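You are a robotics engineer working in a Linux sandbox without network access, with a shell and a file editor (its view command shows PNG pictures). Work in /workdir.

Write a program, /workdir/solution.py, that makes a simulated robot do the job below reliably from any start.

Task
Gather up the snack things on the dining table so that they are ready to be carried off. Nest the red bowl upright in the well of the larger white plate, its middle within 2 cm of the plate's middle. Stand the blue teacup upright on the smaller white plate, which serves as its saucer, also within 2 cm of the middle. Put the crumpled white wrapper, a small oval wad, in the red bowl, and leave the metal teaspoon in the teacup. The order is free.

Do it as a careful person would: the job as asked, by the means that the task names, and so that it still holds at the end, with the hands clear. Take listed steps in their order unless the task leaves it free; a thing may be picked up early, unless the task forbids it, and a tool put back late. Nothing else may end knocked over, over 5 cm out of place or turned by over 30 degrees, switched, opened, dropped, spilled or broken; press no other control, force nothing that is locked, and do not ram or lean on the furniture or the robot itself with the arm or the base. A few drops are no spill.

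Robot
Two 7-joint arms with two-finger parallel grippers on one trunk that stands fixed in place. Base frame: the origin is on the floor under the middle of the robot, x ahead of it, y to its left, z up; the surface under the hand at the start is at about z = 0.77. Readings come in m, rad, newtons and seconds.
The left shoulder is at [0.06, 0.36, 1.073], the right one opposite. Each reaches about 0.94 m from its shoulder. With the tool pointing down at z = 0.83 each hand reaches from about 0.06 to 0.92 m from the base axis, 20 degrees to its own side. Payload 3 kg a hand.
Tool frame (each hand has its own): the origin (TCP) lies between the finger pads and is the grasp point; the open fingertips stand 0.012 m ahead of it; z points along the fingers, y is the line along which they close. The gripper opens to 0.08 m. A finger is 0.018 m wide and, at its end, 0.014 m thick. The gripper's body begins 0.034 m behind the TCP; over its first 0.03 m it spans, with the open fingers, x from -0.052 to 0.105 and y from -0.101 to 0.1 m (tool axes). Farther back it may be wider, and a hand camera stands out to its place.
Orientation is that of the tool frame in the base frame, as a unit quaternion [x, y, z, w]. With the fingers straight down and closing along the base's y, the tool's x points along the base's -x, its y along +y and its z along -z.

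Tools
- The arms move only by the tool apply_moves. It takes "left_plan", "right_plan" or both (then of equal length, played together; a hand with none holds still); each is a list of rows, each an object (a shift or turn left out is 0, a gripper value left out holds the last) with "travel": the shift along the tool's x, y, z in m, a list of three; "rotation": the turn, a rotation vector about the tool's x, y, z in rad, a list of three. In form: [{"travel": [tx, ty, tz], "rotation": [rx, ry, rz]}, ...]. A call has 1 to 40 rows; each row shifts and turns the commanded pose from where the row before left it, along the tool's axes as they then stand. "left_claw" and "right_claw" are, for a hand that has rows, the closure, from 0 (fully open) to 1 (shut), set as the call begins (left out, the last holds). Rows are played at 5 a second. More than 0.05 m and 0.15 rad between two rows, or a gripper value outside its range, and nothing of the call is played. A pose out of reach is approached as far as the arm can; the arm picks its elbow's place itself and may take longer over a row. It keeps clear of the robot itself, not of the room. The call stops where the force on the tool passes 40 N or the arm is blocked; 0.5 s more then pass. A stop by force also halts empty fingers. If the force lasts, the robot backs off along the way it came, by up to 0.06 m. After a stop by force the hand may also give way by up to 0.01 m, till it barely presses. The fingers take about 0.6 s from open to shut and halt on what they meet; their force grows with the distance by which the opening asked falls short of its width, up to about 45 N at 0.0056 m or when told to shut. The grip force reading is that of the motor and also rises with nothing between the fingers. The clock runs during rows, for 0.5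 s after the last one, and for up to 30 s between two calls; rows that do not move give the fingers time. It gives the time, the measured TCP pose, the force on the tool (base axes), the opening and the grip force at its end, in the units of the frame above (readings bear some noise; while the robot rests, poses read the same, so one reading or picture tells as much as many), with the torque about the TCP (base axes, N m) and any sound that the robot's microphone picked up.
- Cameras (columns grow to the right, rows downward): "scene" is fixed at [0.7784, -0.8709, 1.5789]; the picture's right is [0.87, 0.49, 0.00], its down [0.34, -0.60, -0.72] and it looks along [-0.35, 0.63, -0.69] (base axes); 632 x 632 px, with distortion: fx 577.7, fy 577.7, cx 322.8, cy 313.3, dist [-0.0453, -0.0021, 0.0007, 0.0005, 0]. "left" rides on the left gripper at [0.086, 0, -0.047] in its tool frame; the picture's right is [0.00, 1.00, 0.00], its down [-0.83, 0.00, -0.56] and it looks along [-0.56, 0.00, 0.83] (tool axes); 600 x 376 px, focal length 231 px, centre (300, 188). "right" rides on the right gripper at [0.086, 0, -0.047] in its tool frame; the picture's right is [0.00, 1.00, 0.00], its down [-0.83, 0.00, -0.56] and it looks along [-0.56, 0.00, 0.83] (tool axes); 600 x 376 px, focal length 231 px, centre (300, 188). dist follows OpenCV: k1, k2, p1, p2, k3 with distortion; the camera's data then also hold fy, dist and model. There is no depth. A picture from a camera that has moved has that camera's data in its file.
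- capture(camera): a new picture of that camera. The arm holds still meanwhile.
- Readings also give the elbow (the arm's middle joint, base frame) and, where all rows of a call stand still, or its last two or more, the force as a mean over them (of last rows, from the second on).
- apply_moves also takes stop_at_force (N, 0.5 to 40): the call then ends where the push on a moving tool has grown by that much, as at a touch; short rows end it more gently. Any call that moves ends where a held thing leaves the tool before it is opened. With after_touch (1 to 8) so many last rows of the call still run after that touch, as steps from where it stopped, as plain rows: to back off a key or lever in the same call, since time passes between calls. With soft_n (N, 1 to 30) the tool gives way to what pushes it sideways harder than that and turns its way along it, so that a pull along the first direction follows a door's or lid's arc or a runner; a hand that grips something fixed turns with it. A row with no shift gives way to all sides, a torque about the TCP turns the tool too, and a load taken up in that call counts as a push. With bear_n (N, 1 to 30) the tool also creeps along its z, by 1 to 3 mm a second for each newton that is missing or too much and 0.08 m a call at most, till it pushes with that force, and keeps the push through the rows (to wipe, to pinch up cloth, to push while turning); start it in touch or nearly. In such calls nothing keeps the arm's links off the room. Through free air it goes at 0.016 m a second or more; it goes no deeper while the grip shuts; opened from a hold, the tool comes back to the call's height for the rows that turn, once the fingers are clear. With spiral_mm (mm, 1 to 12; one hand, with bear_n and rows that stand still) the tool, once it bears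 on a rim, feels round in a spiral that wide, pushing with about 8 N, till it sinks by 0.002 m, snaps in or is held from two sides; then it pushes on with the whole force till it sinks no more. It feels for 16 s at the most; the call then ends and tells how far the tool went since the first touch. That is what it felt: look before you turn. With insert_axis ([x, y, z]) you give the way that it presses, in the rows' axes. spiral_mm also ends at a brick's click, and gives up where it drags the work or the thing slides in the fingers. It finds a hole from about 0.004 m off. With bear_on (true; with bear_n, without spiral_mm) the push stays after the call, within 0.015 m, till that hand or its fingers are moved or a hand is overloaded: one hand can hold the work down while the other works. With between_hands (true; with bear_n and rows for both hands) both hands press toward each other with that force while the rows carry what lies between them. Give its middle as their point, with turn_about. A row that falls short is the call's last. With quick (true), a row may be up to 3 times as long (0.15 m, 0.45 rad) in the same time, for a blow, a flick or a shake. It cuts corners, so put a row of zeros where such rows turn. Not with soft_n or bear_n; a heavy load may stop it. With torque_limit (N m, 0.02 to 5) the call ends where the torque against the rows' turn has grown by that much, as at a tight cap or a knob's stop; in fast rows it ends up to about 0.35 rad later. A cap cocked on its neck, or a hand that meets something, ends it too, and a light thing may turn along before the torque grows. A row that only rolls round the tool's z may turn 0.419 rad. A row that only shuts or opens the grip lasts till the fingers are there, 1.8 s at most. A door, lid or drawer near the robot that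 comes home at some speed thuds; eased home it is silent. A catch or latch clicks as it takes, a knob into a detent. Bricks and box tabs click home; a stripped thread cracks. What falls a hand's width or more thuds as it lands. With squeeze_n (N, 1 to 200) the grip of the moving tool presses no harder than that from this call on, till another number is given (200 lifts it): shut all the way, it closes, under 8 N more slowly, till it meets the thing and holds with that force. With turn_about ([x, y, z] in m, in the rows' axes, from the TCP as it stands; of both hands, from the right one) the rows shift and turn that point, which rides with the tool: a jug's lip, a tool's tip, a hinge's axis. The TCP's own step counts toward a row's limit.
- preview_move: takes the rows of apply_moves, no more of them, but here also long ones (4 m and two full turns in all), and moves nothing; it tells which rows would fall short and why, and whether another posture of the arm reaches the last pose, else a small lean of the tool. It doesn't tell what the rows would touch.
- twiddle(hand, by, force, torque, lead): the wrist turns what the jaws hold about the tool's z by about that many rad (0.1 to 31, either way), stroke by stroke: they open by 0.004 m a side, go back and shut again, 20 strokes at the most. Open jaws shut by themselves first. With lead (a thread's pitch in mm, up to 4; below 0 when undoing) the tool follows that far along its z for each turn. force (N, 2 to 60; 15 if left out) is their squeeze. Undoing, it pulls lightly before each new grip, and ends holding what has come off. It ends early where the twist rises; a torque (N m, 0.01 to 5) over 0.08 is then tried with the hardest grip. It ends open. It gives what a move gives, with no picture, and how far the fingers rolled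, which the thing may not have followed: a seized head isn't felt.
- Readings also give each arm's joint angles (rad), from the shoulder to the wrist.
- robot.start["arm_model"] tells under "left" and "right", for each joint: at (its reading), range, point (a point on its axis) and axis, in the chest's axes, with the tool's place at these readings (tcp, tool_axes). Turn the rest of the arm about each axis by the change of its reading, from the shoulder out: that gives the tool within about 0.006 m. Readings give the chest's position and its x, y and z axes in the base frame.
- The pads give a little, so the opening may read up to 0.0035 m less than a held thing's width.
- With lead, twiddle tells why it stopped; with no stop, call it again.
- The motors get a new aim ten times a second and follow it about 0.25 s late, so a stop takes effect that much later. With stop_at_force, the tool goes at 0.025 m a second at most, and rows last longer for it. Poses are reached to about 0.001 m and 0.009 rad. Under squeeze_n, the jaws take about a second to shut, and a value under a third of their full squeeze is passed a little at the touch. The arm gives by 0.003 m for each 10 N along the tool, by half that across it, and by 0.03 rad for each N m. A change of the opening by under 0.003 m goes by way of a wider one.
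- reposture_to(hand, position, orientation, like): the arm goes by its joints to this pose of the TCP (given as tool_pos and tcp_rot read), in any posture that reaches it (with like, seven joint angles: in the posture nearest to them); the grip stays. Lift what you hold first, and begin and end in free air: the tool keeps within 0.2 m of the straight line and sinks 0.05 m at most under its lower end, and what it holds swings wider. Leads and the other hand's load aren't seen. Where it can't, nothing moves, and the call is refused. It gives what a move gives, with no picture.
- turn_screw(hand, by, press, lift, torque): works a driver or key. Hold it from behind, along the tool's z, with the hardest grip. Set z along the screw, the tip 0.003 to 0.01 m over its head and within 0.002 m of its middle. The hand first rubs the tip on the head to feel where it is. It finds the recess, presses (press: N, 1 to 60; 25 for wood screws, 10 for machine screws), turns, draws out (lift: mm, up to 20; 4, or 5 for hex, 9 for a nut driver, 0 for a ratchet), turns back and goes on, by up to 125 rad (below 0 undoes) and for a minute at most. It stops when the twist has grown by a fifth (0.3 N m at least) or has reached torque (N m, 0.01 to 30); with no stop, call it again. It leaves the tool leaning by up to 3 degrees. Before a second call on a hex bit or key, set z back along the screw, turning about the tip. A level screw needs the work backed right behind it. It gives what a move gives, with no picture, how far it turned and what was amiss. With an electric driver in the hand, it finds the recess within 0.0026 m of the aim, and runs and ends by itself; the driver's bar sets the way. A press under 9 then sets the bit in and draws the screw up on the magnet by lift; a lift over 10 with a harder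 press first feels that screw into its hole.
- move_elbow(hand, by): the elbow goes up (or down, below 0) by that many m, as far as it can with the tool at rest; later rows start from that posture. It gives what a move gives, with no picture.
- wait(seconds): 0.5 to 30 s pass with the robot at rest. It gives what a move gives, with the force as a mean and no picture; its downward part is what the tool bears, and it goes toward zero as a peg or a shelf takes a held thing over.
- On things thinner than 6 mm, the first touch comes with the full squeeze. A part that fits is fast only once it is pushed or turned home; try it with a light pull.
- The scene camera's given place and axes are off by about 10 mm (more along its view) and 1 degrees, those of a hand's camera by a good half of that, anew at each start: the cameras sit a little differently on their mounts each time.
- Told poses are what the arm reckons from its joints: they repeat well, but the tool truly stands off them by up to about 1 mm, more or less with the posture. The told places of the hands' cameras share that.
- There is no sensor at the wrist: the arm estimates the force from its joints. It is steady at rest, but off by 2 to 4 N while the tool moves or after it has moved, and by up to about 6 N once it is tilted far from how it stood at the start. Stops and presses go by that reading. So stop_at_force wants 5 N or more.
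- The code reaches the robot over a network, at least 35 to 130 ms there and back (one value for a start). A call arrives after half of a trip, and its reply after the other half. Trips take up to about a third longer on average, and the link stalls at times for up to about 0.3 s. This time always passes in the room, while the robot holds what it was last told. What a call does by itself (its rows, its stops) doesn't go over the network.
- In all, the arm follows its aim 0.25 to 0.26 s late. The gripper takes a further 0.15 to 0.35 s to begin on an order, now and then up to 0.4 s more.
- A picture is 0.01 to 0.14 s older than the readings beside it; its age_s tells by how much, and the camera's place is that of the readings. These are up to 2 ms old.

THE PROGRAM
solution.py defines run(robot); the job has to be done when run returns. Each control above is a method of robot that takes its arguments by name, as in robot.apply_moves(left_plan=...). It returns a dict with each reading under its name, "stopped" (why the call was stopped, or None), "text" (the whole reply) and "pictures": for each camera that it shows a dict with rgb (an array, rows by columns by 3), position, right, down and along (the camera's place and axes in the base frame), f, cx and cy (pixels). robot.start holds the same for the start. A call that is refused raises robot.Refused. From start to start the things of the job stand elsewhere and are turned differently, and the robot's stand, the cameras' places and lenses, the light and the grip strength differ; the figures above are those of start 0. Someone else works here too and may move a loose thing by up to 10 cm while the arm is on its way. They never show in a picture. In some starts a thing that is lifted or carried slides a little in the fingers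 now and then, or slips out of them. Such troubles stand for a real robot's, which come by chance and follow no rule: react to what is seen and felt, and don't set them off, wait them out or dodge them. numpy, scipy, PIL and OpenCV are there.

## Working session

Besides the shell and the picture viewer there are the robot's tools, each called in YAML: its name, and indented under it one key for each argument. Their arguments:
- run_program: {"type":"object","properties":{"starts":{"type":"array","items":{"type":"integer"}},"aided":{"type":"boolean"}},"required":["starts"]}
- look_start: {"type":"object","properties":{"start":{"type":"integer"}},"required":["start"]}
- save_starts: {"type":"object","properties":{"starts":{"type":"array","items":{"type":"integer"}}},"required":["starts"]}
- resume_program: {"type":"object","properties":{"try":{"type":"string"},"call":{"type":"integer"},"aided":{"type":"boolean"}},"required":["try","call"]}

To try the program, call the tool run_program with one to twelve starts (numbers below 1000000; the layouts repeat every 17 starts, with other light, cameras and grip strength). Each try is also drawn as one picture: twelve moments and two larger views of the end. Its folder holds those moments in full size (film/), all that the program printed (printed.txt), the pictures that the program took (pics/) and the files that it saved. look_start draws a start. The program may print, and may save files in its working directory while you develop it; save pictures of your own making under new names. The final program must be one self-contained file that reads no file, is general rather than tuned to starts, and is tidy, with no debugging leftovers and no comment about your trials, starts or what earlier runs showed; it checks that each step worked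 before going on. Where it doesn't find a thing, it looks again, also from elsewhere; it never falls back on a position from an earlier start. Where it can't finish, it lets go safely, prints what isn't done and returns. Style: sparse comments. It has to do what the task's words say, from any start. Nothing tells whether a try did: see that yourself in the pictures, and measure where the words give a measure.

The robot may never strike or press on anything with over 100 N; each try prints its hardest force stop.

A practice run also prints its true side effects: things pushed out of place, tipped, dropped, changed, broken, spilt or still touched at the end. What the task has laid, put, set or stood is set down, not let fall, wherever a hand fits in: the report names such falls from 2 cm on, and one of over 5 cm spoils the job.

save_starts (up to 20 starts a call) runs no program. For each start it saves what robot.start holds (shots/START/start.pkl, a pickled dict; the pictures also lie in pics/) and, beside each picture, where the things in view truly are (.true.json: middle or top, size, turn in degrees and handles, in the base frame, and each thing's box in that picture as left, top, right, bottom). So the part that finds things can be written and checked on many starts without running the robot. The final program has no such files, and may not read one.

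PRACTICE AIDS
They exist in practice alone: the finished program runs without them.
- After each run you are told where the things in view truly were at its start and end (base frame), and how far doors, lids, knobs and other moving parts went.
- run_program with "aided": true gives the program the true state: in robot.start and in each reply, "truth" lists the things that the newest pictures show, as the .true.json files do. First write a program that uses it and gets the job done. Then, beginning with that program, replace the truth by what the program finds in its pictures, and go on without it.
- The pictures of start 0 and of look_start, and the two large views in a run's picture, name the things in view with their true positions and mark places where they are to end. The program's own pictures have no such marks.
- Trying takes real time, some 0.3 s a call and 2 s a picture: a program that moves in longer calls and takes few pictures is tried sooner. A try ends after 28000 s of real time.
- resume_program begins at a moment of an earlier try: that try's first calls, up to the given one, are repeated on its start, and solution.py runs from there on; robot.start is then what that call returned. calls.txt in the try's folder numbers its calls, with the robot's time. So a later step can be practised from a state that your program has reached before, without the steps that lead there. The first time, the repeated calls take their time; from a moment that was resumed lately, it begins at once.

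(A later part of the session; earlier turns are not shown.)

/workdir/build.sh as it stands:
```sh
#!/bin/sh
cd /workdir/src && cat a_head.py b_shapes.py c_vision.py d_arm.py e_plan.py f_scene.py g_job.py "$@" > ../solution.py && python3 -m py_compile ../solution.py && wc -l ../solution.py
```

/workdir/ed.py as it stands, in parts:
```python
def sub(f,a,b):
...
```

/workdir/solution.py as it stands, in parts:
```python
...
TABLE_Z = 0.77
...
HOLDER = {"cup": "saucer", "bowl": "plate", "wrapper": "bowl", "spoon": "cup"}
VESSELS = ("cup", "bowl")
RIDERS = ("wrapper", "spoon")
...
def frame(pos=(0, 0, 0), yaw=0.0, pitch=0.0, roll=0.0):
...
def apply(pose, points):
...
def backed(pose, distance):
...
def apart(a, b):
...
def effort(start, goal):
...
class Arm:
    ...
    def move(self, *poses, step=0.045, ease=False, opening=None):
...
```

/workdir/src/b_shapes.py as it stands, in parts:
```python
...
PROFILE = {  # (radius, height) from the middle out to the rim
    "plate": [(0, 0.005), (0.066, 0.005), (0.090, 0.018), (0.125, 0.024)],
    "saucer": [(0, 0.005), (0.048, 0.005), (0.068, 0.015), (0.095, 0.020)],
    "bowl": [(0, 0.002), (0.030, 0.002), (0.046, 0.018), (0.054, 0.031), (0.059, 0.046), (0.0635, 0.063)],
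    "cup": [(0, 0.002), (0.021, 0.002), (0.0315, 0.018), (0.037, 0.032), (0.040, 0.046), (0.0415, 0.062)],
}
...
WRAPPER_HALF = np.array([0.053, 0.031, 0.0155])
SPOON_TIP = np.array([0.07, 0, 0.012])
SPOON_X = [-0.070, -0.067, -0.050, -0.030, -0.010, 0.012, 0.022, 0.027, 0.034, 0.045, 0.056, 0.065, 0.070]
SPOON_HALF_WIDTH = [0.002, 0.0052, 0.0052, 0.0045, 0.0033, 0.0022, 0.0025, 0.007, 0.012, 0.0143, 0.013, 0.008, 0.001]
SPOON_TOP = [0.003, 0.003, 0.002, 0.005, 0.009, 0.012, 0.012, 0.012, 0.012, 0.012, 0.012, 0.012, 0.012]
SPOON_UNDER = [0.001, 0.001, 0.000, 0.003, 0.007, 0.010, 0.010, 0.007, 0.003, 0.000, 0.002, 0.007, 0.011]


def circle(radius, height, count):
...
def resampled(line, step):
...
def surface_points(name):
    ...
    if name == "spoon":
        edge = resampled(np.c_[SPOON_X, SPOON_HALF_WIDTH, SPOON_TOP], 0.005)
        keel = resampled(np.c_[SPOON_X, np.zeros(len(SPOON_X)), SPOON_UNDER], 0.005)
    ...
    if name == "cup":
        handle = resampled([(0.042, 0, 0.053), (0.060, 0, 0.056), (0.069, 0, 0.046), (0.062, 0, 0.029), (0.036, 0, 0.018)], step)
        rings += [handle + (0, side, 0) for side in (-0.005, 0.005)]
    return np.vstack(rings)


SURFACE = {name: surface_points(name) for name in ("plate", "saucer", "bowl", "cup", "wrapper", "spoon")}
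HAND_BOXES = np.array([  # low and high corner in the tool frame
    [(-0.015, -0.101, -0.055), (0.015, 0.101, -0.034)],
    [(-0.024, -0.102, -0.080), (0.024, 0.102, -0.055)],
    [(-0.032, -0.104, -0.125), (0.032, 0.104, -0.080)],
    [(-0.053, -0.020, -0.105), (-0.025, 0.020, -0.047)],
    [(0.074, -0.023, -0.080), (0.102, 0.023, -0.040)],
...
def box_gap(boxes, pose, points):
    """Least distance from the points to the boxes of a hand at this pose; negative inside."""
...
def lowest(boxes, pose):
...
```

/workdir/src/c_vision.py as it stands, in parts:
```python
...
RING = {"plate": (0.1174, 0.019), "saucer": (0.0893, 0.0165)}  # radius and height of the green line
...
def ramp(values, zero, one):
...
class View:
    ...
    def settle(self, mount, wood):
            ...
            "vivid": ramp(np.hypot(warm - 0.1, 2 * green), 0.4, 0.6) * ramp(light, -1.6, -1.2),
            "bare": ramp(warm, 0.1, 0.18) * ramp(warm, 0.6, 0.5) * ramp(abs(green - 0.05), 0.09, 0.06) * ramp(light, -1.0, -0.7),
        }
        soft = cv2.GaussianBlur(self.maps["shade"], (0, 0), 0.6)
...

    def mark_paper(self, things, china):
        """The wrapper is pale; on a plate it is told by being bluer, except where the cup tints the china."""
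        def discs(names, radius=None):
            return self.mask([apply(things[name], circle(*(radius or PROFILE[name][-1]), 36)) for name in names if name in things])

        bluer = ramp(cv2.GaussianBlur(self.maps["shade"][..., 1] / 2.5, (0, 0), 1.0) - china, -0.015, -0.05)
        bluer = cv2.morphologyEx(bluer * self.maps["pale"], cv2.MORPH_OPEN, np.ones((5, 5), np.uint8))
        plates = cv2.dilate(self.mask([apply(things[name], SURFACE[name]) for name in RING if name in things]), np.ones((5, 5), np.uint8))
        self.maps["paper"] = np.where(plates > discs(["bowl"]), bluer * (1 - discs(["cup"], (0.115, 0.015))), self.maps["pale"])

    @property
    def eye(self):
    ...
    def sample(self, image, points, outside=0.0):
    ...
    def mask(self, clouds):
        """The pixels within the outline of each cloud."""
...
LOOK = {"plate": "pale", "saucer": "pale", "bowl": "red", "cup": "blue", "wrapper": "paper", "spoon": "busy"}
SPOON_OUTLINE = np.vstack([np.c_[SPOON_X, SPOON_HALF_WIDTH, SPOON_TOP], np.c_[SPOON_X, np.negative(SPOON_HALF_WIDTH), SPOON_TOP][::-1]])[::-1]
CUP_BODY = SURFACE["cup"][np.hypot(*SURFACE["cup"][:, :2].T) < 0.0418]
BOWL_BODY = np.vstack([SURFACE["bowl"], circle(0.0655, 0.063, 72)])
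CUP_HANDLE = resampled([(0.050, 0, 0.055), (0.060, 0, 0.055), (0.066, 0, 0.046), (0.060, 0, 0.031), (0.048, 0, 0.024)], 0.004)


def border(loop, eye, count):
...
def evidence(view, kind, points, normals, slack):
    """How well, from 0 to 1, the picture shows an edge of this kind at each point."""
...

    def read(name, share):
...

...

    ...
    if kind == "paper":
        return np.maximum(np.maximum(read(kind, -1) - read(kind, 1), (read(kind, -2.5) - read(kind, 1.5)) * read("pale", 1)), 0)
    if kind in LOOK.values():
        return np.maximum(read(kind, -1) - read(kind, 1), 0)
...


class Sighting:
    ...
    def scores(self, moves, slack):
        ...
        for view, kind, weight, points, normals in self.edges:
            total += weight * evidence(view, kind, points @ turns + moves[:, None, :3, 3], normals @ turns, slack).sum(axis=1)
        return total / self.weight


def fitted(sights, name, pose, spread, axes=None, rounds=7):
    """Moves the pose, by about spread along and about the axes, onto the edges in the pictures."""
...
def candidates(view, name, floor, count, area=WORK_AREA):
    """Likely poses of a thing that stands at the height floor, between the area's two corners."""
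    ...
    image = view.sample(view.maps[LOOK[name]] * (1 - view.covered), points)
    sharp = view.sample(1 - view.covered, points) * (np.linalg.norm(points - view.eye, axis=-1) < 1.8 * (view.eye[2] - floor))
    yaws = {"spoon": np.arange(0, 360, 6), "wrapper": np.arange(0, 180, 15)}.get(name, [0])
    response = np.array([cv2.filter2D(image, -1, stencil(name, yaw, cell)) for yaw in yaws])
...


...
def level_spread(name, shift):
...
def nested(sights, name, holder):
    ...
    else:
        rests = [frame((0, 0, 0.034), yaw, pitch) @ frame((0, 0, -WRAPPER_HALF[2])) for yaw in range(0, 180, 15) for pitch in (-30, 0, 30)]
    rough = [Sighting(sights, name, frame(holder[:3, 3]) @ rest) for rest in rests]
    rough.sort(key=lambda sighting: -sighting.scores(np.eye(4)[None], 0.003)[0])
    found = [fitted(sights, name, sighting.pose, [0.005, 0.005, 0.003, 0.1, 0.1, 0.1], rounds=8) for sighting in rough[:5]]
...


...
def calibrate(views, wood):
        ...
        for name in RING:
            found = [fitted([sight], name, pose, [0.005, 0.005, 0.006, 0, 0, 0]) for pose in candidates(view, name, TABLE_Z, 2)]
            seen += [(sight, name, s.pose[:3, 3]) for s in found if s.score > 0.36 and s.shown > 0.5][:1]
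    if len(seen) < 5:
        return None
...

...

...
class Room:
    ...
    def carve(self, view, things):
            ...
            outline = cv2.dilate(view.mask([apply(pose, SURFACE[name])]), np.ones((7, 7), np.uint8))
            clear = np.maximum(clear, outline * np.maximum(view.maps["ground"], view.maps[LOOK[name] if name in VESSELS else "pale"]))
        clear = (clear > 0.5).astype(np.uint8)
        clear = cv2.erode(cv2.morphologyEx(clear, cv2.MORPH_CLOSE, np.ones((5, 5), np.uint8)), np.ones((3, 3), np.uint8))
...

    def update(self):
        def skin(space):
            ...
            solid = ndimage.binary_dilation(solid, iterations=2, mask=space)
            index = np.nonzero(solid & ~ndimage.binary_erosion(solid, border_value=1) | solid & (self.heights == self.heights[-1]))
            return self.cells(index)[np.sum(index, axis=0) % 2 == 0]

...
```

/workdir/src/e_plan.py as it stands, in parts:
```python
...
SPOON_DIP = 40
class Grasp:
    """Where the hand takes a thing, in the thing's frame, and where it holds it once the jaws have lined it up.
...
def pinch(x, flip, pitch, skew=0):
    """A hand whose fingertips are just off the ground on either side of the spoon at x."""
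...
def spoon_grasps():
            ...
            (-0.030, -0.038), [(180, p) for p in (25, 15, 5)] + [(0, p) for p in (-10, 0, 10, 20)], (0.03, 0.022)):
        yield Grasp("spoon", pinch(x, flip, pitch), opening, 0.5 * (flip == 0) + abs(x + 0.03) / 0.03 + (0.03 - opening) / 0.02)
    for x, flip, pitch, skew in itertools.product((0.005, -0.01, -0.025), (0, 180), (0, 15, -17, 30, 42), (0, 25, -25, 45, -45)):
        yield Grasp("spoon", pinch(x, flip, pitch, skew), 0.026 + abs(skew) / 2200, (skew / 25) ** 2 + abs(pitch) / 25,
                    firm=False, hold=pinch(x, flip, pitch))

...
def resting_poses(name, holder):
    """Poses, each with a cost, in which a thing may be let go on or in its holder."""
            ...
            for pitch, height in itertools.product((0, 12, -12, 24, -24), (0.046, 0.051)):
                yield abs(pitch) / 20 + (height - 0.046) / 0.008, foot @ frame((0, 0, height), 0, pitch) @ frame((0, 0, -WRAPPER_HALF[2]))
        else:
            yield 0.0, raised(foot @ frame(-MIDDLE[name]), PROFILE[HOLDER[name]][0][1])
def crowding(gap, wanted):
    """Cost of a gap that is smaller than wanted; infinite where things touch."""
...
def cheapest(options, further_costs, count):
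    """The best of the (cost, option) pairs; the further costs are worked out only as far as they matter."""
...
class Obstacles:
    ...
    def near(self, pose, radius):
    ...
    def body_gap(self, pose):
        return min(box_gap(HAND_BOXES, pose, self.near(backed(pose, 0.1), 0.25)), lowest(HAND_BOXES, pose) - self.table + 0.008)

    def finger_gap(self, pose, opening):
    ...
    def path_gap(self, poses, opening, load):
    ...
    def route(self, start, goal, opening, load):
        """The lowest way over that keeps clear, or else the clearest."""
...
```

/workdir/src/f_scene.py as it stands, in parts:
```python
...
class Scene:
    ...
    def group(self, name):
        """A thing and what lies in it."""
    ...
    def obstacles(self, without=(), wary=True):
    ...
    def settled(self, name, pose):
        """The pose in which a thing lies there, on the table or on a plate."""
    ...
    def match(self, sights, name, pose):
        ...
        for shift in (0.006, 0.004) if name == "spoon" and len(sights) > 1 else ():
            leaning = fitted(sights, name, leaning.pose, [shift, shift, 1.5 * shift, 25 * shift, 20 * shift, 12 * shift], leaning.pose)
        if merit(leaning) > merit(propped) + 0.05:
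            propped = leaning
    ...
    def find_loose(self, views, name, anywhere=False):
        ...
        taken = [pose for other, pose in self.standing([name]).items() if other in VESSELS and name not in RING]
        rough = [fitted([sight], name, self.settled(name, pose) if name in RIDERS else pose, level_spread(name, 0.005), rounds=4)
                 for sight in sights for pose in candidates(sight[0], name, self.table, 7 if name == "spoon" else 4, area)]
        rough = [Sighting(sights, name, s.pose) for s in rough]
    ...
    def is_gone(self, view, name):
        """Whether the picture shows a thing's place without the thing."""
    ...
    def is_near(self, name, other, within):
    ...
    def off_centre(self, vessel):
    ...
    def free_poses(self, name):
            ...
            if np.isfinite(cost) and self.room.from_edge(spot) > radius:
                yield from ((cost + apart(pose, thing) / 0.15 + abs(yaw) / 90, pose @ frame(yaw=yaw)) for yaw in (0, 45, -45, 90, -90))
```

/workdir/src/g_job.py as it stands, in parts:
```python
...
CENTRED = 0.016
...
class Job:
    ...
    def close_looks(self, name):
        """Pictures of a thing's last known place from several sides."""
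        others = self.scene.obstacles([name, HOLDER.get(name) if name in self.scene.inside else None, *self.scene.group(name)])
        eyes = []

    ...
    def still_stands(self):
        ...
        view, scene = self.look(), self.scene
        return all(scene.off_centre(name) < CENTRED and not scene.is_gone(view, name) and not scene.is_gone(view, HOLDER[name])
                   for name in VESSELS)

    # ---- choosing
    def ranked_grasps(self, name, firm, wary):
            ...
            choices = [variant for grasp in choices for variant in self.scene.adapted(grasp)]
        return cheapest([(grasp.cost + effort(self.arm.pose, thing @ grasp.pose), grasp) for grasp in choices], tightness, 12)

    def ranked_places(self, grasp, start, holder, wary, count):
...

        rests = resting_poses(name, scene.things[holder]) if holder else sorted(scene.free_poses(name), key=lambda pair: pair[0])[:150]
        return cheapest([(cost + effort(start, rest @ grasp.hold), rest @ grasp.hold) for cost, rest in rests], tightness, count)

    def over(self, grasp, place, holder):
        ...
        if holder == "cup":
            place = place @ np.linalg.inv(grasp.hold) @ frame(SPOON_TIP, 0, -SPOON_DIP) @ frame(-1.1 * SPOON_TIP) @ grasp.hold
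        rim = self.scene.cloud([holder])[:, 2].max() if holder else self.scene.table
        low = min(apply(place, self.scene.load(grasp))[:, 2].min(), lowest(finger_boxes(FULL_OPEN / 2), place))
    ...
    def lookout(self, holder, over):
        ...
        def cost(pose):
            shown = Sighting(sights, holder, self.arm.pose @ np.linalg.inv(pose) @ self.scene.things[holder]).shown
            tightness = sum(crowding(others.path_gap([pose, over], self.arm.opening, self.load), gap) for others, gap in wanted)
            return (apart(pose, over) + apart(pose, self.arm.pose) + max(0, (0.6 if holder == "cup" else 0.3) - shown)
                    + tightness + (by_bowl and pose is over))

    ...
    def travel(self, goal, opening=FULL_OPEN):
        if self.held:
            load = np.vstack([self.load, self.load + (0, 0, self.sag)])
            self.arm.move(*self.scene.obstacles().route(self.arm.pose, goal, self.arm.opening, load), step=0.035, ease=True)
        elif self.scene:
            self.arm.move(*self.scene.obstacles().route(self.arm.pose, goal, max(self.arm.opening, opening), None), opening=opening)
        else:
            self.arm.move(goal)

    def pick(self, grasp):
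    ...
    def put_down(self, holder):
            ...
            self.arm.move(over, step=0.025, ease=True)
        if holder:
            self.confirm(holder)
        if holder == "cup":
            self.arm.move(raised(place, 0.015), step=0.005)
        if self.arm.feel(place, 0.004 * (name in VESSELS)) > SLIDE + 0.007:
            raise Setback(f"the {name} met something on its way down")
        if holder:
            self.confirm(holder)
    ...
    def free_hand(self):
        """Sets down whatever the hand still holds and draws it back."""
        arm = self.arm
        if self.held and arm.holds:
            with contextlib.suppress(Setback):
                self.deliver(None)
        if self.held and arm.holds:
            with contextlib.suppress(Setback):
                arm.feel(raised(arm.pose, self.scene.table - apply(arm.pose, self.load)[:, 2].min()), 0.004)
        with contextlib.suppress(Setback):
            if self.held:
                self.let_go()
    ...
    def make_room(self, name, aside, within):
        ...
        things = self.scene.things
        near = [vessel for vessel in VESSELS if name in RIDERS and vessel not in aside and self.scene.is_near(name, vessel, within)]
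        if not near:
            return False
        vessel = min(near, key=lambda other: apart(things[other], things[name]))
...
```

```bash
cd /workdir && cp -r src src_023 && python3 - <<'E'
from ed import sub
sub('b_shapes.py','''        handle = resampled([(0.042, 0, 0.053), (0.060, 0, 0.056), (0.069, 0, 0.046), (0.062, 0, 0.029), (0.036, 0, 0.018)], step)
''','''        handle = resampled([(0.042, 0, 0.053), (0.060, 0, 0.056), (0.069, 0, 0.046),
                            (0.062, 0, 0.029), (0.036, 0, 0.018)], step)
''')
sub('c_vision.py','''            "bare": ramp(warm, 0.1, 0.18) * ramp(warm, 0.6, 0.5) * ramp(abs(green - 0.05), 0.09, 0.06) * ramp(light, -1.0, -0.7),
''','''            "bare": (ramp(warm, 0.1, 0.18) * ramp(warm, 0.6, 0.5)
                     * ramp(abs(green - 0.05), 0.09, 0.06) * ramp(light, -1.0, -0.7)),
''')
sub('c_vision.py','''        def discs(names, radius=None):
            return self.mask([apply(things[name], circle(*(radius or PROFILE[name][-1]), 36)) for name in names if name in things])
''','''        def disc(name, radius, height):
            return self.mask([apply(things[name], circle(radius, height, 36))] if name in things else [])
''')
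sub('c_vision.py','''        plates = cv2.dilate(self.mask([apply(things[name], SURFACE[name]) for name in RING if name in things]), np.ones((5, 5), np.uint8))
        self.maps["paper"] = np.where(plates > discs(["bowl"]), bluer * (1 - discs(["cup"], (0.115, 0.015))), self.maps["pale"])
''','''        plates = self.mask([apply(things[name], SURFACE[name]) for name in RING if name in things])
        on_plate = cv2.dilate(plates, np.ones((5, 5), np.uint8)) > disc("bowl", *PROFILE["bowl"][-1])
        self.maps["paper"] = np.where(on_plate, bluer * (1 - disc("cup", 0.115, 0.015)), self.maps["pale"])
''')
sub('c_vision.py','''SPOON_OUTLINE = np.vstack([np.c_[SPOON_X, SPOON_HALF_WIDTH, SPOON_TOP], np.c_[SPOON_X, np.negative(SPOON_HALF_WIDTH), SPOON_TOP][::-1]])[::-1]
''','''SPOON_OUTLINE = np.vstack([SPOON_EDGE * (1, -1, 1), SPOON_EDGE[::-1]])
''')
sub('b_shapes.py','''0.002, 0.007, 0.011]
''','''0.002, 0.007, 0.011]
SPOON_EDGE = np.c_[SPOON_X, SPOON_HALF_WIDTH, SPOON_TOP]
''')
sub('b_shapes.py','resampled(np.c_[SPOON_X, SPOON_HALF_WIDTH, SPOON_TOP], 0.005)','resampled(SPOON_EDGE, 0.005)')
sub('c_vision.py','''CUP_HANDLE = resampled([(0.050, 0, 0.055), (0.060, 0, 0.055), (0.066, 0, 0.046), (0.060, 0, 0.031), (0.048, 0, 0.024)], 0.004)
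''','''CUP_HANDLE = resampled([(0.050, 0, 0.055), (0.060, 0, 0.055), (0.066, 0, 0.046),
                        (0.060, 0, 0.031), (0.048, 0, 0.024)], 0.004)
''')
sub('c_vision.py','''        return np.maximum(np.maximum(read(kind, -1) - read(kind, 1), (read(kind, -2.5) - read(kind, 1.5)) * read("pale", 1)), 0)
''','''        on_china = (read(kind, -2.5) - read(kind, 1.5)) * read("pale", 1)
        return np.maximum(np.maximum(read(kind, -1) - read(kind, 1), on_china), 0)
''')
sub('c_vision.py','''            total += weight * evidence(view, kind, points @ turns + moves[:, None, :3, 3], normals @ turns, slack).sum(axis=1)
''','''            moved = points @ turns + moves[:, None, :3, 3]
            total += weight * evidence(view, kind, moved, normals @ turns, slack).sum(axis=1)
''')
sub('c_vision.py','''    sharp = view.sample(1 - view.covered, points) * (np.linalg.norm(points - view.eye, axis=-1) < 1.8 * (view.eye[2] - floor))
''','''    steep = np.linalg.norm(points - view.eye, axis=-1) < 1.8 * (view.eye[2] - floor)
    sharp = view.sample(1 - view.covered, points) * steep
''')
sub('c_vision.py','''        rests = [frame((0, 0, 0.034), yaw, pitch) @ frame((0, 0, -WRAPPER_HALF[2])) for yaw in range(0, 180, 15) for pitch in (-30, 0, 30)]
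''','''        rests = [frame((0, 0, 0.034), yaw, pitch) @ frame((0, 0, -WRAPPER_HALF[2]))
                 for yaw in range(0, 180, 15) for pitch in (-30, 0, 30)]
''')
sub('c_vision.py','''            found = [fitted([sight], name, pose, [0.005, 0.005, 0.006, 0, 0, 0]) for pose in candidates(view, name, TABLE_Z, 2)]
''','''            found = [fitted([sight], name, pose, [0.005, 0.005, 0.006, 0, 0, 0])
                     for pose in candidates(view, name, TABLE_Z, 2)]
''')
sub('c_vision.py','''            clear = np.maximum(clear, outline * np.maximum(view.maps["ground"], view.maps[LOOK[name] if name in VESSELS else "pale"]))
''','''            own = view.maps[LOOK[name] if name in VESSELS else "pale"]
            clear = np.maximum(clear, outline * np.maximum(view.maps["ground"], own))
''')
sub('c_vision.py','''            index = np.nonzero(solid & ~ndimage.binary_erosion(solid, border_value=1) | solid & (self.heights == self.heights[-1]))
''','''            core = ndimage.binary_erosion(solid, border_value=1) & (self.heights < self.heights[-1])
            index = np.nonzero(solid & ~core)
''')
sub('e_plan.py','''        yield Grasp("spoon", pinch(x, flip, pitch), opening, 0.5 * (flip == 0) + abs(x + 0.03) / 0.03 + (0.03 - opening) / 0.02)
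    for x, flip, pitch, skew in itertools.product((0.005, -0.01, -0.025), (0, 180), (0, 15, -17, 30, 42), (0, 25, -25, 45, -45)):
''','''        cost = 0.5 * (flip == 0) + abs(x + 0.03) / 0.03 + (0.03 - opening) / 0.02
        yield Grasp("spoon", pinch(x, flip, pitch), opening, cost)
    for x, flip, pitch, skew in itertools.product(
            (0.005, -0.01, -0.025), (0, 180), (0, 15, -17, 30, 42), (0, 25, -25, 45, -45)):
''')
sub('e_plan.py','''                yield abs(pitch) / 20 + (height - 0.046) / 0.008, foot @ frame((0, 0, height), 0, pitch) @ frame((0, 0, -WRAPPER_HALF[2]))
''','''                cost = abs(pitch) / 20 + (height - 0.046) / 0.008
                yield cost, foot @ frame((0, 0, height), 0, pitch) @ frame((0, 0, -WRAPPER_HALF[2]))
''')
sub('e_plan.py','''        return min(box_gap(HAND_BOXES, pose, self.near(backed(pose, 0.1), 0.25)), lowest(HAND_BOXES, pose) - self.table + 0.008)
''','''        over_table = lowest(HAND_BOXES, pose) - self.table + 0.008
        return min(box_gap(HAND_BOXES, pose, self.near(backed(pose, 0.1), 0.25)), over_table)
''')
sub('f_scene.py','''            leaning = fitted(sights, name, leaning.pose, [shift, shift, 1.5 * shift, 25 * shift, 20 * shift, 12 * shift], leaning.pose)
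''','''            leaning = fitted(sights, name, leaning.pose, shift * np.array([1, 1, 1.5, 25, 20, 12]), leaning.pose)
''')
sub('f_scene.py','''        rough = [fitted([sight], name, self.settled(name, pose) if name in RIDERS else pose, level_spread(name, 0.005), rounds=4)
''','''        spread = level_spread(name, 0.005)
        rough = [fitted([sight], name, self.settled(name, pose) if name in RIDERS else pose, spread, rounds=4)
''')
sub('f_scene.py','''                yield from ((cost + apart(pose, thing) / 0.15 + abs(yaw) / 90, pose @ frame(yaw=yaw)) for yaw in (0, 45, -45, 90, -90))
''','''                for yaw in (0, 45, -45, 90, -90):
                    yield cost + apart(pose, thing) / 0.15 + abs(yaw) / 90, pose @ frame(yaw=yaw)
''')
sub('g_job.py','''        others = self.scene.obstacles([name, HOLDER.get(name) if name in self.scene.inside else None, *self.scene.group(name)])
''','''        others = self.scene.obstacles(self.scene.group(HOLDER[name] if name in self.scene.inside else name))
''')
sub('g_job.py','''        return all(scene.off_centre(name) < CENTRED and not scene.is_gone(view, name) and not scene.is_gone(view, HOLDER[name])
                   for name in VESSELS)
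''','''        return (all(scene.off_centre(name) < CENTRED for name in VESSELS)
                and not any(scene.is_gone(view, name) for name in (*VESSELS, *RING)))
''')
sub('g_job.py','''        return cheapest([(grasp.cost + effort(self.arm.pose, thing @ grasp.pose), grasp) for grasp in choices], tightness, 12)
''','''        options = [(grasp.cost + effort(self.arm.pose, thing @ grasp.pose), grasp) for grasp in choices]
        return cheapest(options, tightness, 12)
''')
sub('g_job.py','''        rests = resting_poses(name, scene.things[holder]) if holder else sorted(scene.free_poses(name), key=lambda pair: pair[0])[:150]
        return cheapest([(cost + effort(start, rest @ grasp.hold), rest @ grasp.hold) for cost, rest in rests], tightness, count)
''','''        if holder:
            rests = resting_poses(name, scene.things[holder])
        else:
            rests = sorted(scene.free_poses(name), key=lambda pair: pair[0])[:150]
        options = [(cost + effort(start, rest @ grasp.hold), rest @ grasp.hold) for cost, rest in rests]
        return cheapest(options, tightness, count)
''')
sub('g_job.py','''            place = place @ np.linalg.inv(grasp.hold) @ frame(SPOON_TIP, 0, -SPOON_DIP) @ frame(-1.1 * SPOON_TIP) @ grasp.hold
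''','''            levelling = frame(SPOON_TIP, 0, -SPOON_DIP) @ frame(-1.1 * SPOON_TIP)
            place = place @ np.linalg.inv(grasp.hold) @ levelling @ grasp.hold
''')
sub('g_job.py','''            tightness = sum(crowding(others.path_gap([pose, over], self.arm.opening, self.load), gap) for others, gap in wanted)
''','''            tightness = sum(crowding(others.path_gap([pose, over], self.arm.opening, self.load), gap)
                            for others, gap in wanted)
''')
sub('g_job.py','''        if self.held:
            load = np.vstack([self.load, self.load + (0, 0, self.sag)])
            self.arm.move(*self.scene.obstacles().route(self.arm.pose, goal, self.arm.opening, load), step=0.035, ease=True)
        elif self.scene:
            self.arm.move(*self.scene.obstacles().route(self.arm.pose, goal, max(self.arm.opening, opening), None), opening=opening)
        else:
            self.arm.move(goal)
''','''        arm = self.arm
        if self.held:
            load = np.vstack([self.load, self.load + (0, 0, self.sag)])
            arm.move(*self.scene.obstacles().route(arm.pose, goal, arm.opening, load), step=0.035, ease=True)
        elif self.scene:
            arm.move(*self.scene.obstacles().route(arm.pose, goal, max(arm.opening, opening), None), opening=opening)
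        else:
            arm.move(goal)
''')
sub('g_job.py','''        near = [vessel for vessel in VESSELS if name in RIDERS and vessel not in aside and self.scene.is_near(name, vessel, within)]
        if not near:
''','''        near = [vessel for vessel in VESSELS if vessel not in aside and self.scene.is_near(name, vessel, within)]
        if name not in RIDERS or not near:
''')
E
./build.sh; awk '{ if (length>125) print NR": "$0 }' solution.py; cat rp.py | head -40; cat smoke.py | head -40
```

```text
1483 ../solution.py
"""replay a dev log through the current solution until the calls differ"""
import solution as S, numpy as np, pickle, sys
class End(Exception): pass
class Replay:
    Refused=KeyError
    def __init__(s,run,stop): s.start,s.L=pickle.load(open(f'runs/{run}/log.pkl','rb')); s.L=[l for l in s.L]; s.i=0; s.stop=stop
    def __getattr__(s,k):
        def call(**kw):
            if k=='preview_move':
                if s.i<len(s.L) and s.L[s.i][0]==k: s.i+=1; return dict(s.L[s.i-1][2],text='')
                return {'text':''}
            while s.i<len(s.L) and s.L[s.i][0]=='preview_move': s.i+=1
            if s.i>=min(s.stop,len(s.L)) or s.L[s.i][0]!=k: raise End(s.i,k)
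            s.i+=1; return dict(s.L[s.i-1][2],text='')
        return call
def scene_at(run,n):
    """scene built from the survey and every later picture's truth at call n"""
    st,L=pickle.load(open(f'runs/{run}/log.pkl','rb')); vs=[]; truth={}
    for k,kw,r in L[:n]:
        if k=='apply_moves': last=r
        for t in r.get('truth',[]):
            if t['name'] in S.NAMES: truth[S.NAMES[t['name']]]=t
        if k=='capture':
            a=S.Arm(type('R',(),{'start':last}),'right'); vs.append((S.View(r['pictures']['right'],a.pose,a.opening),dict(truth),a))
    class R:
        start=last; Refused=KeyError
        def preview_move(**k): return {}
    R.truth=vs[5][1]; S.SPY=R
    j=S.Job(R); V=[v[0] for v in vs[:6]]; w=S.wood_colour(V); j.scene=sc=S.Scene(V,w,*S.calibrate(V,w))
    for v,t,a in vs[6:]:
        v.settle(sc.mount,w)
        if a.pose[2,3]>0.93 and not a.holds: sc.room.carve(v,{n:S.true_pose(n,x) for n,x in t.items() if x['tilt']<5})
    sc.room.update(); R.truth=truth
    for n,t in truth.items():
        p=S.true_pose(n,t)
        if S.apart(p,sc.things[n])>0.01:
            sc.things[n]=p
            if n in S.RIDERS and p[2,3]>0.773: sc.inside.add(n)
    S.LOG.clear(); return j,vs
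import solution as S, numpy as np, pickle, time, sys
from data import *
from scipy.spatial.transform import Rotation
def hand(r):
    p=S.frame(r['right_tool_pos']); p[:3,:3]=Rotation.from_quat(r['right_tcp_rot']).as_matrix(); return p
for i in [int(a) for a in sys.argv[1:]] or STARTS:
    L=load(i); vs=[S.View(l['pic'],hand(l['reading']),0.08) for l in L[:6]]
    class R:
        start=L[6]['reading']; truth=L[5]['truth']; Refused=KeyError
        def preview_move(**k): return {}
    S.SPY=R; S.LOG.clear(); t=time.time()
    j=S.Job(R); w=S.wood_colour(vs); j.scene=sc=S.Scene(vs,w,*S.calibrate(vs,w)); print(i,'scene %.1fs'%(time.time()-t),len(sc.room.sure),len(sc.room.maybe))
    S.LOG[:]=[l for l in S.LOG if len(sys.argv)>1]
    for n in S.HOLDER:
        for wary,holder in [(True,S.HOLDER[n]),(True,None),(False,S.HOLDER[n]),(False,None)]:
            if j.choose_grasp(n,holder,wary): break
        if n in S.VESSELS: sc.note(n,S.raised(sc.things[S.HOLDER[n]],0.005))
        else: sc.inside.add(n); sc.things[n]=S.raised(sc.things[S.HOLDER[n]],0.02)
    print('\n'.join(l for l in S.LOG if len(sys.argv)>1 or 'wrapper' in l or 'None' in l))
```

```bash
cd /workdir && (cd src_023 && cat a_head.py b_shapes.py c_vision.py d_arm.py e_plan.py f_scene.py g_job.py) > old023.py && cat > eq.py <<'E'
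import sys, pickle, numpy as np, importlib, io, contextlib
class End(BaseException): pass
class Replay:
    Refused=KeyError
    def __init__(s,run): s.start,s.L=pickle.load(open(f'runs/{run}/log.pkl','rb')); s.i=0; s.cmd=[]
    def __getattr__(s,k):
        def call(**kw):
            if k=='preview_move': return {'text':''}
            while s.i<len(s.L) and s.L[s.i][0]=='preview_move': s.i+=1
            if s.i>=len(s.L) or s.L[s.i][0]!=k: raise End(s.i,k)
            s.i+=1; s.cmd.append((k,kw)); return dict(s.L[s.i-1][2],text='')
        return call
def flat(c):
    out=[]
    for k,kw in c:
        for a,b in sorted(kw.items()):
            if 'plan' in a:
                for r in b: out+=r['travel']+r.get('rotation',[])
            elif a!='camera': out.append(b)
    return np.array(out,float)
A,B=[importlib.import_module(m) for m in sys.argv[1:3]]
for run in sys.argv[3:]:
    res=[]
    for M in (A,B):
        r=Replay(run)
        try:
            with contextlib.redirect_stdout(io.StringIO()): M.run(r)
        except End: pass
        res.append((r.i,len(r.L),flat(r.cmd)))
    a,b=res[0][2],res[1][2]
    print(run,res[0][:2],res[1][:2],len(a)==len(b) and abs(a-b).max())
E
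ls runs/023_start2019; for s in 2019 2022 2023 2012; do python3 eq.py old023 solution 023_start$s & done; wait
```

```text
calls.txt
film
film.png
log.pkl
log.txt
pics
printed.txt
solution.py
023_start2022 (136, 136) (136, 136) 0.0
023_start2012 (144, 144) (144, 144) 0.0
023_start2019 (147, 147) (147, 147) 0.0
023_start2023 (176, 176) (176, 176) 2.220446049250313e-16
```

run_program:
  starts: [3000,3001,3002,3003,3004,3005,3006,3007,3008,3009,3010,3011]
  aided: false

```text
start 3000: the program ran to its end; ended at 173 s after 128 calls; force stops 0; side effects: none; picture: runs/024_start3000/film.png
truly, at the start (base frame, m): stoneware bowl middle [0.66, 0.0, 0.801], turned 0.0 degrees; dinner plate middle [0.451, -0.02, 0.782], turned 3.0 degrees; teacup middle [0.34, -0.438, 0.801], turned 90.0 degrees; dessert plate middle [0.51, -0.54, 0.78], turned 0.0 degrees; crumpled wrapper middle [0.551, -0.279, 0.785], turned 168.0 degrees; teaspoon middle [0.316, -0.241, 0.777], turned 52.0 degrees; holiday card box middle [0.764, -0.202, 0.814], turned 12.0 degrees; padded mailer middle [0.763, -0.309, 0.871], turned 25.0 degrees; card file box middle [0.709, -0.419, 0.812], turned 12.0 degrees
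truly, at the end (base frame, m): stoneware bowl middle [0.453, -0.018, 0.806], turned 2.0 degrees; dinner plate middle [0.451, -0.02, 0.782], turned 3.0 degrees; teacup middle [0.516, -0.533, 0.806], turned 73.0 degrees; dessert plate middle [0.51, -0.54, 0.78], turned 0.0 degrees; crumpled wrapper middle [0.454, -0.015, 0.81], turned 170.0 degrees; teaspoon middle [0.514, -0.576, 0.829], turned 89.0 degrees; padded mailer middle [0.763, -0.309, 0.871], turned 25.0 degrees; card file box middle [0.709, -0.419, 0.812], turned 12.0 degrees
Done: cup on the saucer
Done: bowl on the plate
Done: wrapper in the bowl
Done: spoon in the cup

start 3001: the program ran to its end; ended at 165 s after 128 calls; force stops 0; side effects: none; picture: runs/024_start3001/film.png
truly, at the start (base frame, m): stoneware bowl middle [0.71, 0.0, 0.801], turned 0.0 degrees; dinner plate middle [0.455, -0.046, 0.782], turned 84.0 degrees; teacup middle [0.373, -0.406, 0.801], turned 90.0 degrees; dessert plate middle [0.56, -0.54, 0.78], turned 0.0 degrees; crumpled wrapper middle [0.518, -0.341, 0.785], turned 0.0 degrees; teaspoon middle [0.461, -0.252, 0.777], turned -17.0 degrees; glasses case middle [0.35, -0.812, 0.839], turned 19.0 degrees
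truly, at the end (base frame, m): stoneware bowl middle [0.453, -0.043, 0.806], turned 3.0 degrees; dinner plate middle [0.455, -0.046, 0.782], turned 84.0 degrees; teacup middle [0.566, -0.533, 0.806], turned 74.0 degrees; dessert plate middle [0.56, -0.54, 0.78], turned 0.0 degrees; crumpled wrapper middle [0.452, -0.045, 0.81], turned -6.0 degrees; teaspoon middle [0.532, -0.534, 0.83], turned -15.0 degrees
Done: cup on the saucer
Done: bowl on the plate
Done: wrapper in the bowl
Done: spoon in the cup

start 3002: the program ran to its end; ended at 174 s after 127 calls; force stops 0; side effects: none; picture: runs/024_start3002/film.png
truly, at the start (base frame, m): stoneware bowl middle [0.71, 0.0, 0.801], turned 0.0 degrees; dinner plate middle [0.443, -0.059, 0.782], turned 180.0 degrees; teacup middle [0.354, -0.371, 0.801], turned 90.0 degrees; dessert plate middle [0.56, -0.54, 0.78], turned 0.0 degrees; crumpled wrapper middle [0.511, -0.29, 0.785], turned 93.0 degrees; teaspoon middle [0.431, -0.29, 0.777], turned 91.0 degrees; card file box middle [0.759, -0.419, 0.812], turned 12.0 degrees; glasses case middle [0.35, -0.812, 0.839], turned 19.0 degrees; padded mailer middle [0.813, -0.309, 0.871], turned 25.0 degrees
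truly, at the end (base frame, m): stoneware bowl middle [0.44, -0.053, 0.806], turned 7.0 degrees; dinner plate middle [0.443, -0.059, 0.782], turned 180.0 degrees; teacup middle [0.565, -0.531, 0.806], turned 87.0 degrees; dessert plate middle [0.56, -0.54, 0.78], turned 0.0 degrees; crumpled wrapper middle [0.443, -0.054, 0.81], turned 107.0 degrees; teaspoon middle [0.565, -0.576, 0.83], turned 88.0 degrees
Done: cup on the saucer
Done: bowl on the plate
Done: wrapper in the bowl
Done: spoon in the cup

start 3003: the program ran to its end; ended at 164 s after 127 calls; force stops 0; side effects: none; picture: runs/024_start3003/film.png
truly, at the start (base frame, m): stoneware bowl middle [0.71, 0.0, 0.801], turned 0.0 degrees; dinner plate middle [0.444, -0.026, 0.782], turned 24.0 degrees; teacup middle [0.39, -0.438, 0.801], turned 90.0 degrees; dessert plate middle [0.56, -0.54, 0.78], turned 0.0 degrees; crumpled wrapper middle [0.496, -0.304, 0.785], turned 43.0 degrees; teaspoon middle [0.38, -0.29, 0.777], turned 90.0 degrees
truly, at the end (base frame, m): stoneware bowl middle [0.441, -0.02, 0.806], turned 9.0 degrees; dinner plate middle [0.444, -0.026, 0.782], turned 24.0 degrees; teacup middle [0.56, -0.535, 0.806], turned 79.0 degrees; dessert plate middle [0.56, -0.54, 0.78], turned 0.0 degrees; crumpled wrapper middle [0.442, -0.023, 0.81], turned 38.0 degrees; teaspoon middle [0.556, -0.58, 0.831], turned 89.0 degrees
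Done: cup on the saucer
Done: bowl on the plate
Done: wrapper in the bowl
Done: spoon in the cup

start 3004: the program ran to its end; ended at 177 s after 134 calls; force stops 0; side effects: none; picture: runs/024_start3004/film.png
truly, at the start (base frame, m): stoneware bowl middle [0.71, 0.0, 0.801], turned 0.0 degrees; dinner plate middle [0.48, -0.07, 0.782], turned 0.0 degrees; teacup middle [0.39, -0.438, 0.801], turned 90.0 degrees; dessert plate middle [0.56, -0.54, 0.78], turned 0.0 degrees; crumpled wrapper middle [0.574, -0.349, 0.785], turned 0.0 degrees; teaspoon middle [0.443, -0.257, 0.777], turned -19.0 degrees; card file box middle [0.759, -0.419, 0.812], turned 12.0 degrees; glasses case middle [0.35, -0.812, 0.839], turned 19.0 degrees; padded mailer middle [0.813, -0.309, 0.871], turned 25.0 degrees
truly, at the end (base frame, m): stoneware bowl middle [0.478, -0.065, 0.806], turned 5.0 degrees; dinner plate middle [0.48, -0.07, 0.782], turned 0.0 degrees; teacup middle [0.559, -0.536, 0.806], turned 77.0 degrees; dessert plate middle [0.56, -0.54, 0.78], turned 0.0 degrees; crumpled wrapper middle [0.477, -0.067, 0.81], turned -3.0 degrees; teaspoon middle [0.524, -0.541, 0.831], turned -15.0 degrees
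cup: the cup is not where it was
Done: cup on the saucer
Done: bowl on the plate
Done: wrapper in the bowl
Done: spoon in the cup

start 3005: the program ran to its end; ended at 167 s after 128 calls; force stops 0; side effects: none; picture: runs/024_start3005/film.png
truly, at the start (base frame, m): stoneware bowl middle [0.71, 0.0, 0.801], turned 0.0 degrees; dinner plate middle [0.457, -0.023, 0.782], turned 23.0 degrees; teacup middle [0.363, -0.433, 0.801], turned 90.0 degrees; dessert plate middle [0.56, -0.54, 0.78], turned 0.0 degrees; crumpled wrapper middle [0.56, -0.274, 0.785], turned -171.0 degrees; teaspoon middle [0.4, -0.248, 0.777], turned 14.0 degrees; card file box middle [0.759, -0.419, 0.812], turned 12.0 degrees; padded mailer middle [0.813, -0.309, 0.871], turned 25.0 degrees; glasses case middle [0.35, -0.812, 0.839], turned 19.0 degrees
truly, at the end (base frame, m): stoneware bowl middle [0.456, -0.019, 0.806], turned 4.0 degrees; dinner plate middle [0.457, -0.023, 0.782], turned 23.0 degrees; teacup middle [0.566, -0.532, 0.806], turned 75.0 degrees; dessert plate middle [0.56, -0.54, 0.78], turned 0.0 degrees; crumpled wrapper middle [0.457, -0.018, 0.811], turned -180.0 degrees; teaspoon middle [0.533, -0.553, 0.829], turned 15.0 degrees
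Done: cup on the saucer
Done: bowl on the plate
Done: wrapper in the bowl
Done: spoon in the cup

start 3006: the program ran to its end; ended at 178 s after 139 calls; force stops 0; side effects: none; picture: runs/024_start3006/film.png
truly, at the start (base frame, m): stoneware bowl middle [0.66, 0.0, 0.801], turned 0.0 degrees; dinner plate middle [0.43, -0.07, 0.782], turned 0.0 degrees; teacup middle [0.34, -0.438, 0.801], turned 90.0 degrees; dessert plate middle [0.51, -0.54, 0.78], turned 0.0 degrees; crumpled wrapper middle [0.403, -0.315, 0.785], turned -153.0 degrees; teaspoon middle [0.334, -0.23, 0.777], turned 1.0 degrees; glasses case middle [0.3, -0.812, 0.839], turned 19.0 degrees; file folder middle [0.279, -0.853, 0.812], turned 12.0 degrees; file folder middle [0.29, -0.883, 0.801], turned 4.0 degrees
truly, at the end (base frame, m): stoneware bowl middle [0.427, -0.073, 0.806], turned -5.0 degrees; dinner plate middle [0.43, -0.07, 0.782], turned 0.0 degrees; teacup middle [0.513, -0.534, 0.806], turned 93.0 degrees; dessert plate middle [0.51, -0.54, 0.78], turned 0.0 degrees; crumpled wrapper middle [0.427, -0.071, 0.81], turned -160.0 degrees; teaspoon middle [0.481, -0.546, 0.83], turned -1.0 degrees; padded mailer middle [0.763, -0.309, 0.871], turned 25.0 degrees; card file box middle [0.709, -0.419, 0.812], turned 12.0 degrees
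cup: the cup is not where it was
Done: cup on the saucer
Done: bowl on the plate
Done: wrapper in the bowl
Done: spoon in the cup

start 3007: the program ran to its end; ended at 176 s after 128 calls; force stops 0; side effects: none; picture: runs/024_start3007/film.png
truly, at the start (base frame, m): stoneware bowl middle [0.71, 0.0, 0.801], turned 0.0 degrees; dinner plate middle [0.478, -0.03, 0.782], turned -179.0 degrees; teacup middle [0.398, -0.353, 0.801], turned 90.0 degrees; dessert plate middle [0.56, -0.54, 0.78], turned 0.0 degrees; crumpled wrapper middle [0.529, -0.379, 0.785], turned -158.0 degrees; teaspoon middle [0.527, -0.252, 0.777], turned -166.0 degrees; glasses case middle [0.35, -0.812, 0.839], turned 19.0 degrees; holiday card box middle [0.814, -0.202, 0.814], turned 12.0 degrees; padded mailer middle [0.813, -0.309, 0.871], turned 25.0 degrees; card file box middle [0.759, -0.419, 0.812], turned 12.0 degrees; file folder middle [0.329, -0.853, 0.812], turned 12.0 degrees
truly, at the end (base frame, m): stoneware bowl middle [0.476, -0.024, 0.806], turned 8.0 degrees; dinner plate middle [0.478, -0.03, 0.782], turned -179.0 degrees; teacup middle [0.566, -0.534, 0.806], turned 74.0 degrees; dessert plate middle [0.56, -0.54, 0.78], turned 0.0 degrees; crumpled wrapper middle [0.476, -0.022, 0.81], turned -144.0 degrees; teaspoon middle [0.593, -0.535, 0.83], turned -164.0 degrees
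Done: cup on the saucer
Done: bowl on the plate
Done: wrapper in the bowl
Done: spoon in the cup

start 3008: the program ran to its end; ended at 172 s after 130 calls; force stops 0; side effects: none; picture: runs/024_start3008/film.png
truly, at the start (base frame, m): stoneware bowl middle [0.71, 0.0, 0.801], turned 0.0 degrees; dinner plate middle [0.48, -0.07, 0.782], turned 0.0 degrees; teacup middle [0.408, -0.435, 0.801], turned 90.0 degrees; dessert plate middle [0.56, -0.54, 0.78], turned 0.0 degrees; crumpled wrapper middle [0.56, -0.344, 0.785], turned 54.0 degrees; teaspoon middle [0.403, -0.284, 0.777], turned -101.0 degrees; glasses case middle [0.35, -0.812, 0.839], turned 19.0 degrees; card file box middle [0.759, -0.419, 0.812], turned 12.0 degrees; padded mailer middle [0.813, -0.309, 0.871], turned 25.0 degrees
truly, at the end (base frame, m): stoneware bowl middle [0.477, -0.063, 0.806], turned 10.0 degrees; dinner plate middle [0.48, -0.07, 0.782], turned 0.0 degrees; teacup middle [0.559, -0.536, 0.806], turned 93.0 degrees; dessert plate middle [0.56, -0.54, 0.78], turned 0.0 degrees; crumpled wrapper middle [0.48, -0.065, 0.81], turned 73.0 degrees; teaspoon middle [0.57, -0.518, 0.829], turned -106.0 degrees
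Done: cup on the saucer
Done: bowl on the plate
Done: wrapper in the bowl
Done: spoon in the cup

start 3009: the program ran to its end; ended at 171 s after 128 calls; force stops 0; side effects: none; picture: runs/024_start3009/film.png
truly, at the start (base frame, m): stoneware bowl middle [0.66, -0.05, 0.801], turned 0.0 degrees; dinner plate middle [0.411, -0.105, 0.782], turned -160.0 degrees; teacup middle [0.34, -0.488, 0.801], turned 90.0 degrees; dessert plate middle [0.51, -0.59, 0.78], turned 0.0 degrees; crumpled wrapper middle [0.538, -0.372, 0.785], turned -4.0 degrees; teaspoon middle [0.338, -0.356, 0.777], turned -47.0 degrees
truly, at the end (base frame, m): stoneware bowl middle [0.413, -0.103, 0.806], turned 4.0 degrees; dinner plate middle [0.411, -0.105, 0.782], turned -160.0 degrees; teacup middle [0.518, -0.583, 0.806], turned 66.0 degrees; dessert plate middle [0.51, -0.59, 0.78], turned 0.0 degrees; crumpled wrapper middle [0.412, -0.105, 0.81], turned -6.0 degrees; teaspoon middle [0.492, -0.569, 0.83], turned -46.0 degrees; padded mailer middle [0.763, -0.359, 0.871], turned 25.0 degrees; card file box middle [0.709, -0.469, 0.812], turned 12.0 degrees
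Done: cup on the saucer
Done: bowl on the plate
Done: wrapper in the bowl
Done: spoon in the cup

start 3010: the program ran to its end; ended at 177 s after 140 calls; force stops 0; side effects: none; picture: runs/024_start3010/film.png
truly, at the start (base frame, m): stoneware bowl middle [0.71, 0.0, 0.801], turned 0.0 degrees; dinner plate middle [0.48, -0.07, 0.782], turned 0.0 degrees; teacup middle [0.37, -0.438, 0.801], turned 90.0 degrees; dessert plate middle [0.56, -0.54, 0.78], turned 0.0 degrees; crumpled wrapper middle [0.464, -0.263, 0.785], turned -170.0 degrees; teaspoon middle [0.38, -0.29, 0.777], turned 90.0 degrees; glasses case middle [0.35, -0.812, 0.839], turned 19.0 degrees; holiday card box middle [0.814, -0.202, 0.814], turned 12.0 degrees; card file box middle [0.759, -0.419, 0.812], turned 12.0 degrees
truly, at the end (base frame, m): stoneware bowl middle [0.476, -0.064, 0.806], turned 8.0 degrees; dinner plate middle [0.48, -0.07, 0.782], turned 0.0 degrees; teacup middle [0.565, -0.533, 0.806], turned 72.0 degrees; dessert plate middle [0.56, -0.54, 0.78], turned 0.0 degrees; crumpled wrapper middle [0.478, -0.06, 0.81], turned 180.0 degrees; teaspoon middle [0.562, -0.577, 0.83], turned 90.0 degrees
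spoon: the spoon is not where it was
Done: cup on the saucer
Done: bowl on the plate
Done: wrapper in the bowl
Done: spoon in the cup

start 3011: the program ran to its end; ended at 200 s after 145 calls; force stops 0; side effects: none; picture: runs/024_start3011/film.png
truly, at the start (base frame, m): stoneware bowl middle [0.71, 0.0, 0.801], turned 0.0 degrees; dinner plate middle [0.436, -0.084, 0.782], turned 169.0 degrees; teacup middle [0.401, -0.421, 0.801], turned 90.0 degrees; dessert plate middle [0.56, -0.54, 0.78], turned 0.0 degrees; crumpled wrapper middle [0.605, -0.361, 0.785], turned 51.0 degrees; teaspoon middle [0.393, -0.303, 0.777], turned -164.0 degrees; glasses case middle [0.35, -0.812, 0.839], turned 19.0 degrees
truly, at the end (base frame, m): stoneware bowl middle [0.432, -0.079, 0.806], turned 10.0 degrees; dinner plate middle [0.436, -0.084, 0.782], turned 169.0 degrees; teacup middle [0.559, -0.536, 0.806], turned 76.0 degrees; dessert plate middle [0.56, -0.54, 0.78], turned 0.0 degrees; crumpled wrapper middle [0.433, -0.082, 0.81], turned 37.0 degrees; teaspoon middle [0.587, -0.54, 0.83], turned -165.0 degrees
Done: cup on the saucer
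Done: bowl on the plate
Done: wrapper in the bowl
Done: spoon in the cup
```

```bash
cd /workdir && cp solution.py ok_024.py && cut -c1-150 runs/024_start3011/calls.txt | sed -n '85,150p' | grep -v preview; ls runs/024_start3011/pics | tail -12; ls runs/024_start3011/film
```

```text
85 127.9 s apply_moves
86 128.0 s capture
87 129.4 s apply_moves
88 129.4 s capture
89 133.1 s apply_moves
90 137.0 s apply_moves
91 138.6 s apply_moves
92 140.4 s apply_moves
94 140.5 s capture
95 143.8 s apply_moves
96 143.8 s capture
97 146.2 s apply_moves
98 146.3 s capture
99 150.1 s apply_moves
100 150.1 s capture
101 151.5 s apply_moves
102 153.3 s apply_moves
104 155.2 s apply_moves
105 155.2 s capture
107 157.9 s apply_moves
108 158.0 s capture
110 160.9 s apply_moves
111 161.0 s capture
112 162.2 s apply_moves
113 162.2 s capture
114 166.1 s apply_moves
115 167.8 s apply_moves
116 169.6 s apply_moves
118 169.7 s capture
119 173.2 s apply_moves
120 173.2 s capture
121 174.8 s apply_moves
122 174.9 s capture
123 177.1 s apply_moves
124 179.6 s apply_moves
125 179.7 s capture
126 181.3 s apply_moves
127 182.8 s apply_moves
129 185.3 s apply_moves
130 185.3 s capture
132 186.9 s apply_moves
133 187.0 s capture
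135 190.8 s apply_moves
136 190.9 s capture
138 192.5 s apply_moves
139 192.5 s capture
141 196.3 s apply_moves
142 196.4 s capture
143 199.2 s apply_moves
144 199.2 s capture
145 200.3 s apply_moves
154_right.json
154_right.png
157_right.json
157_right.png
160_right.json
160_right.png
163_right.json
163_right.png
167_right.json
167_right.png
169_right.json
169_right.png
00_0s.png
01_11s.png
02_38s.png
03_49s.png
04_62s.png
05_84s.png
06_99s.png
07_122s.png
08_137s.png
09_155s.png
10_185s.png
11_200s.png
```

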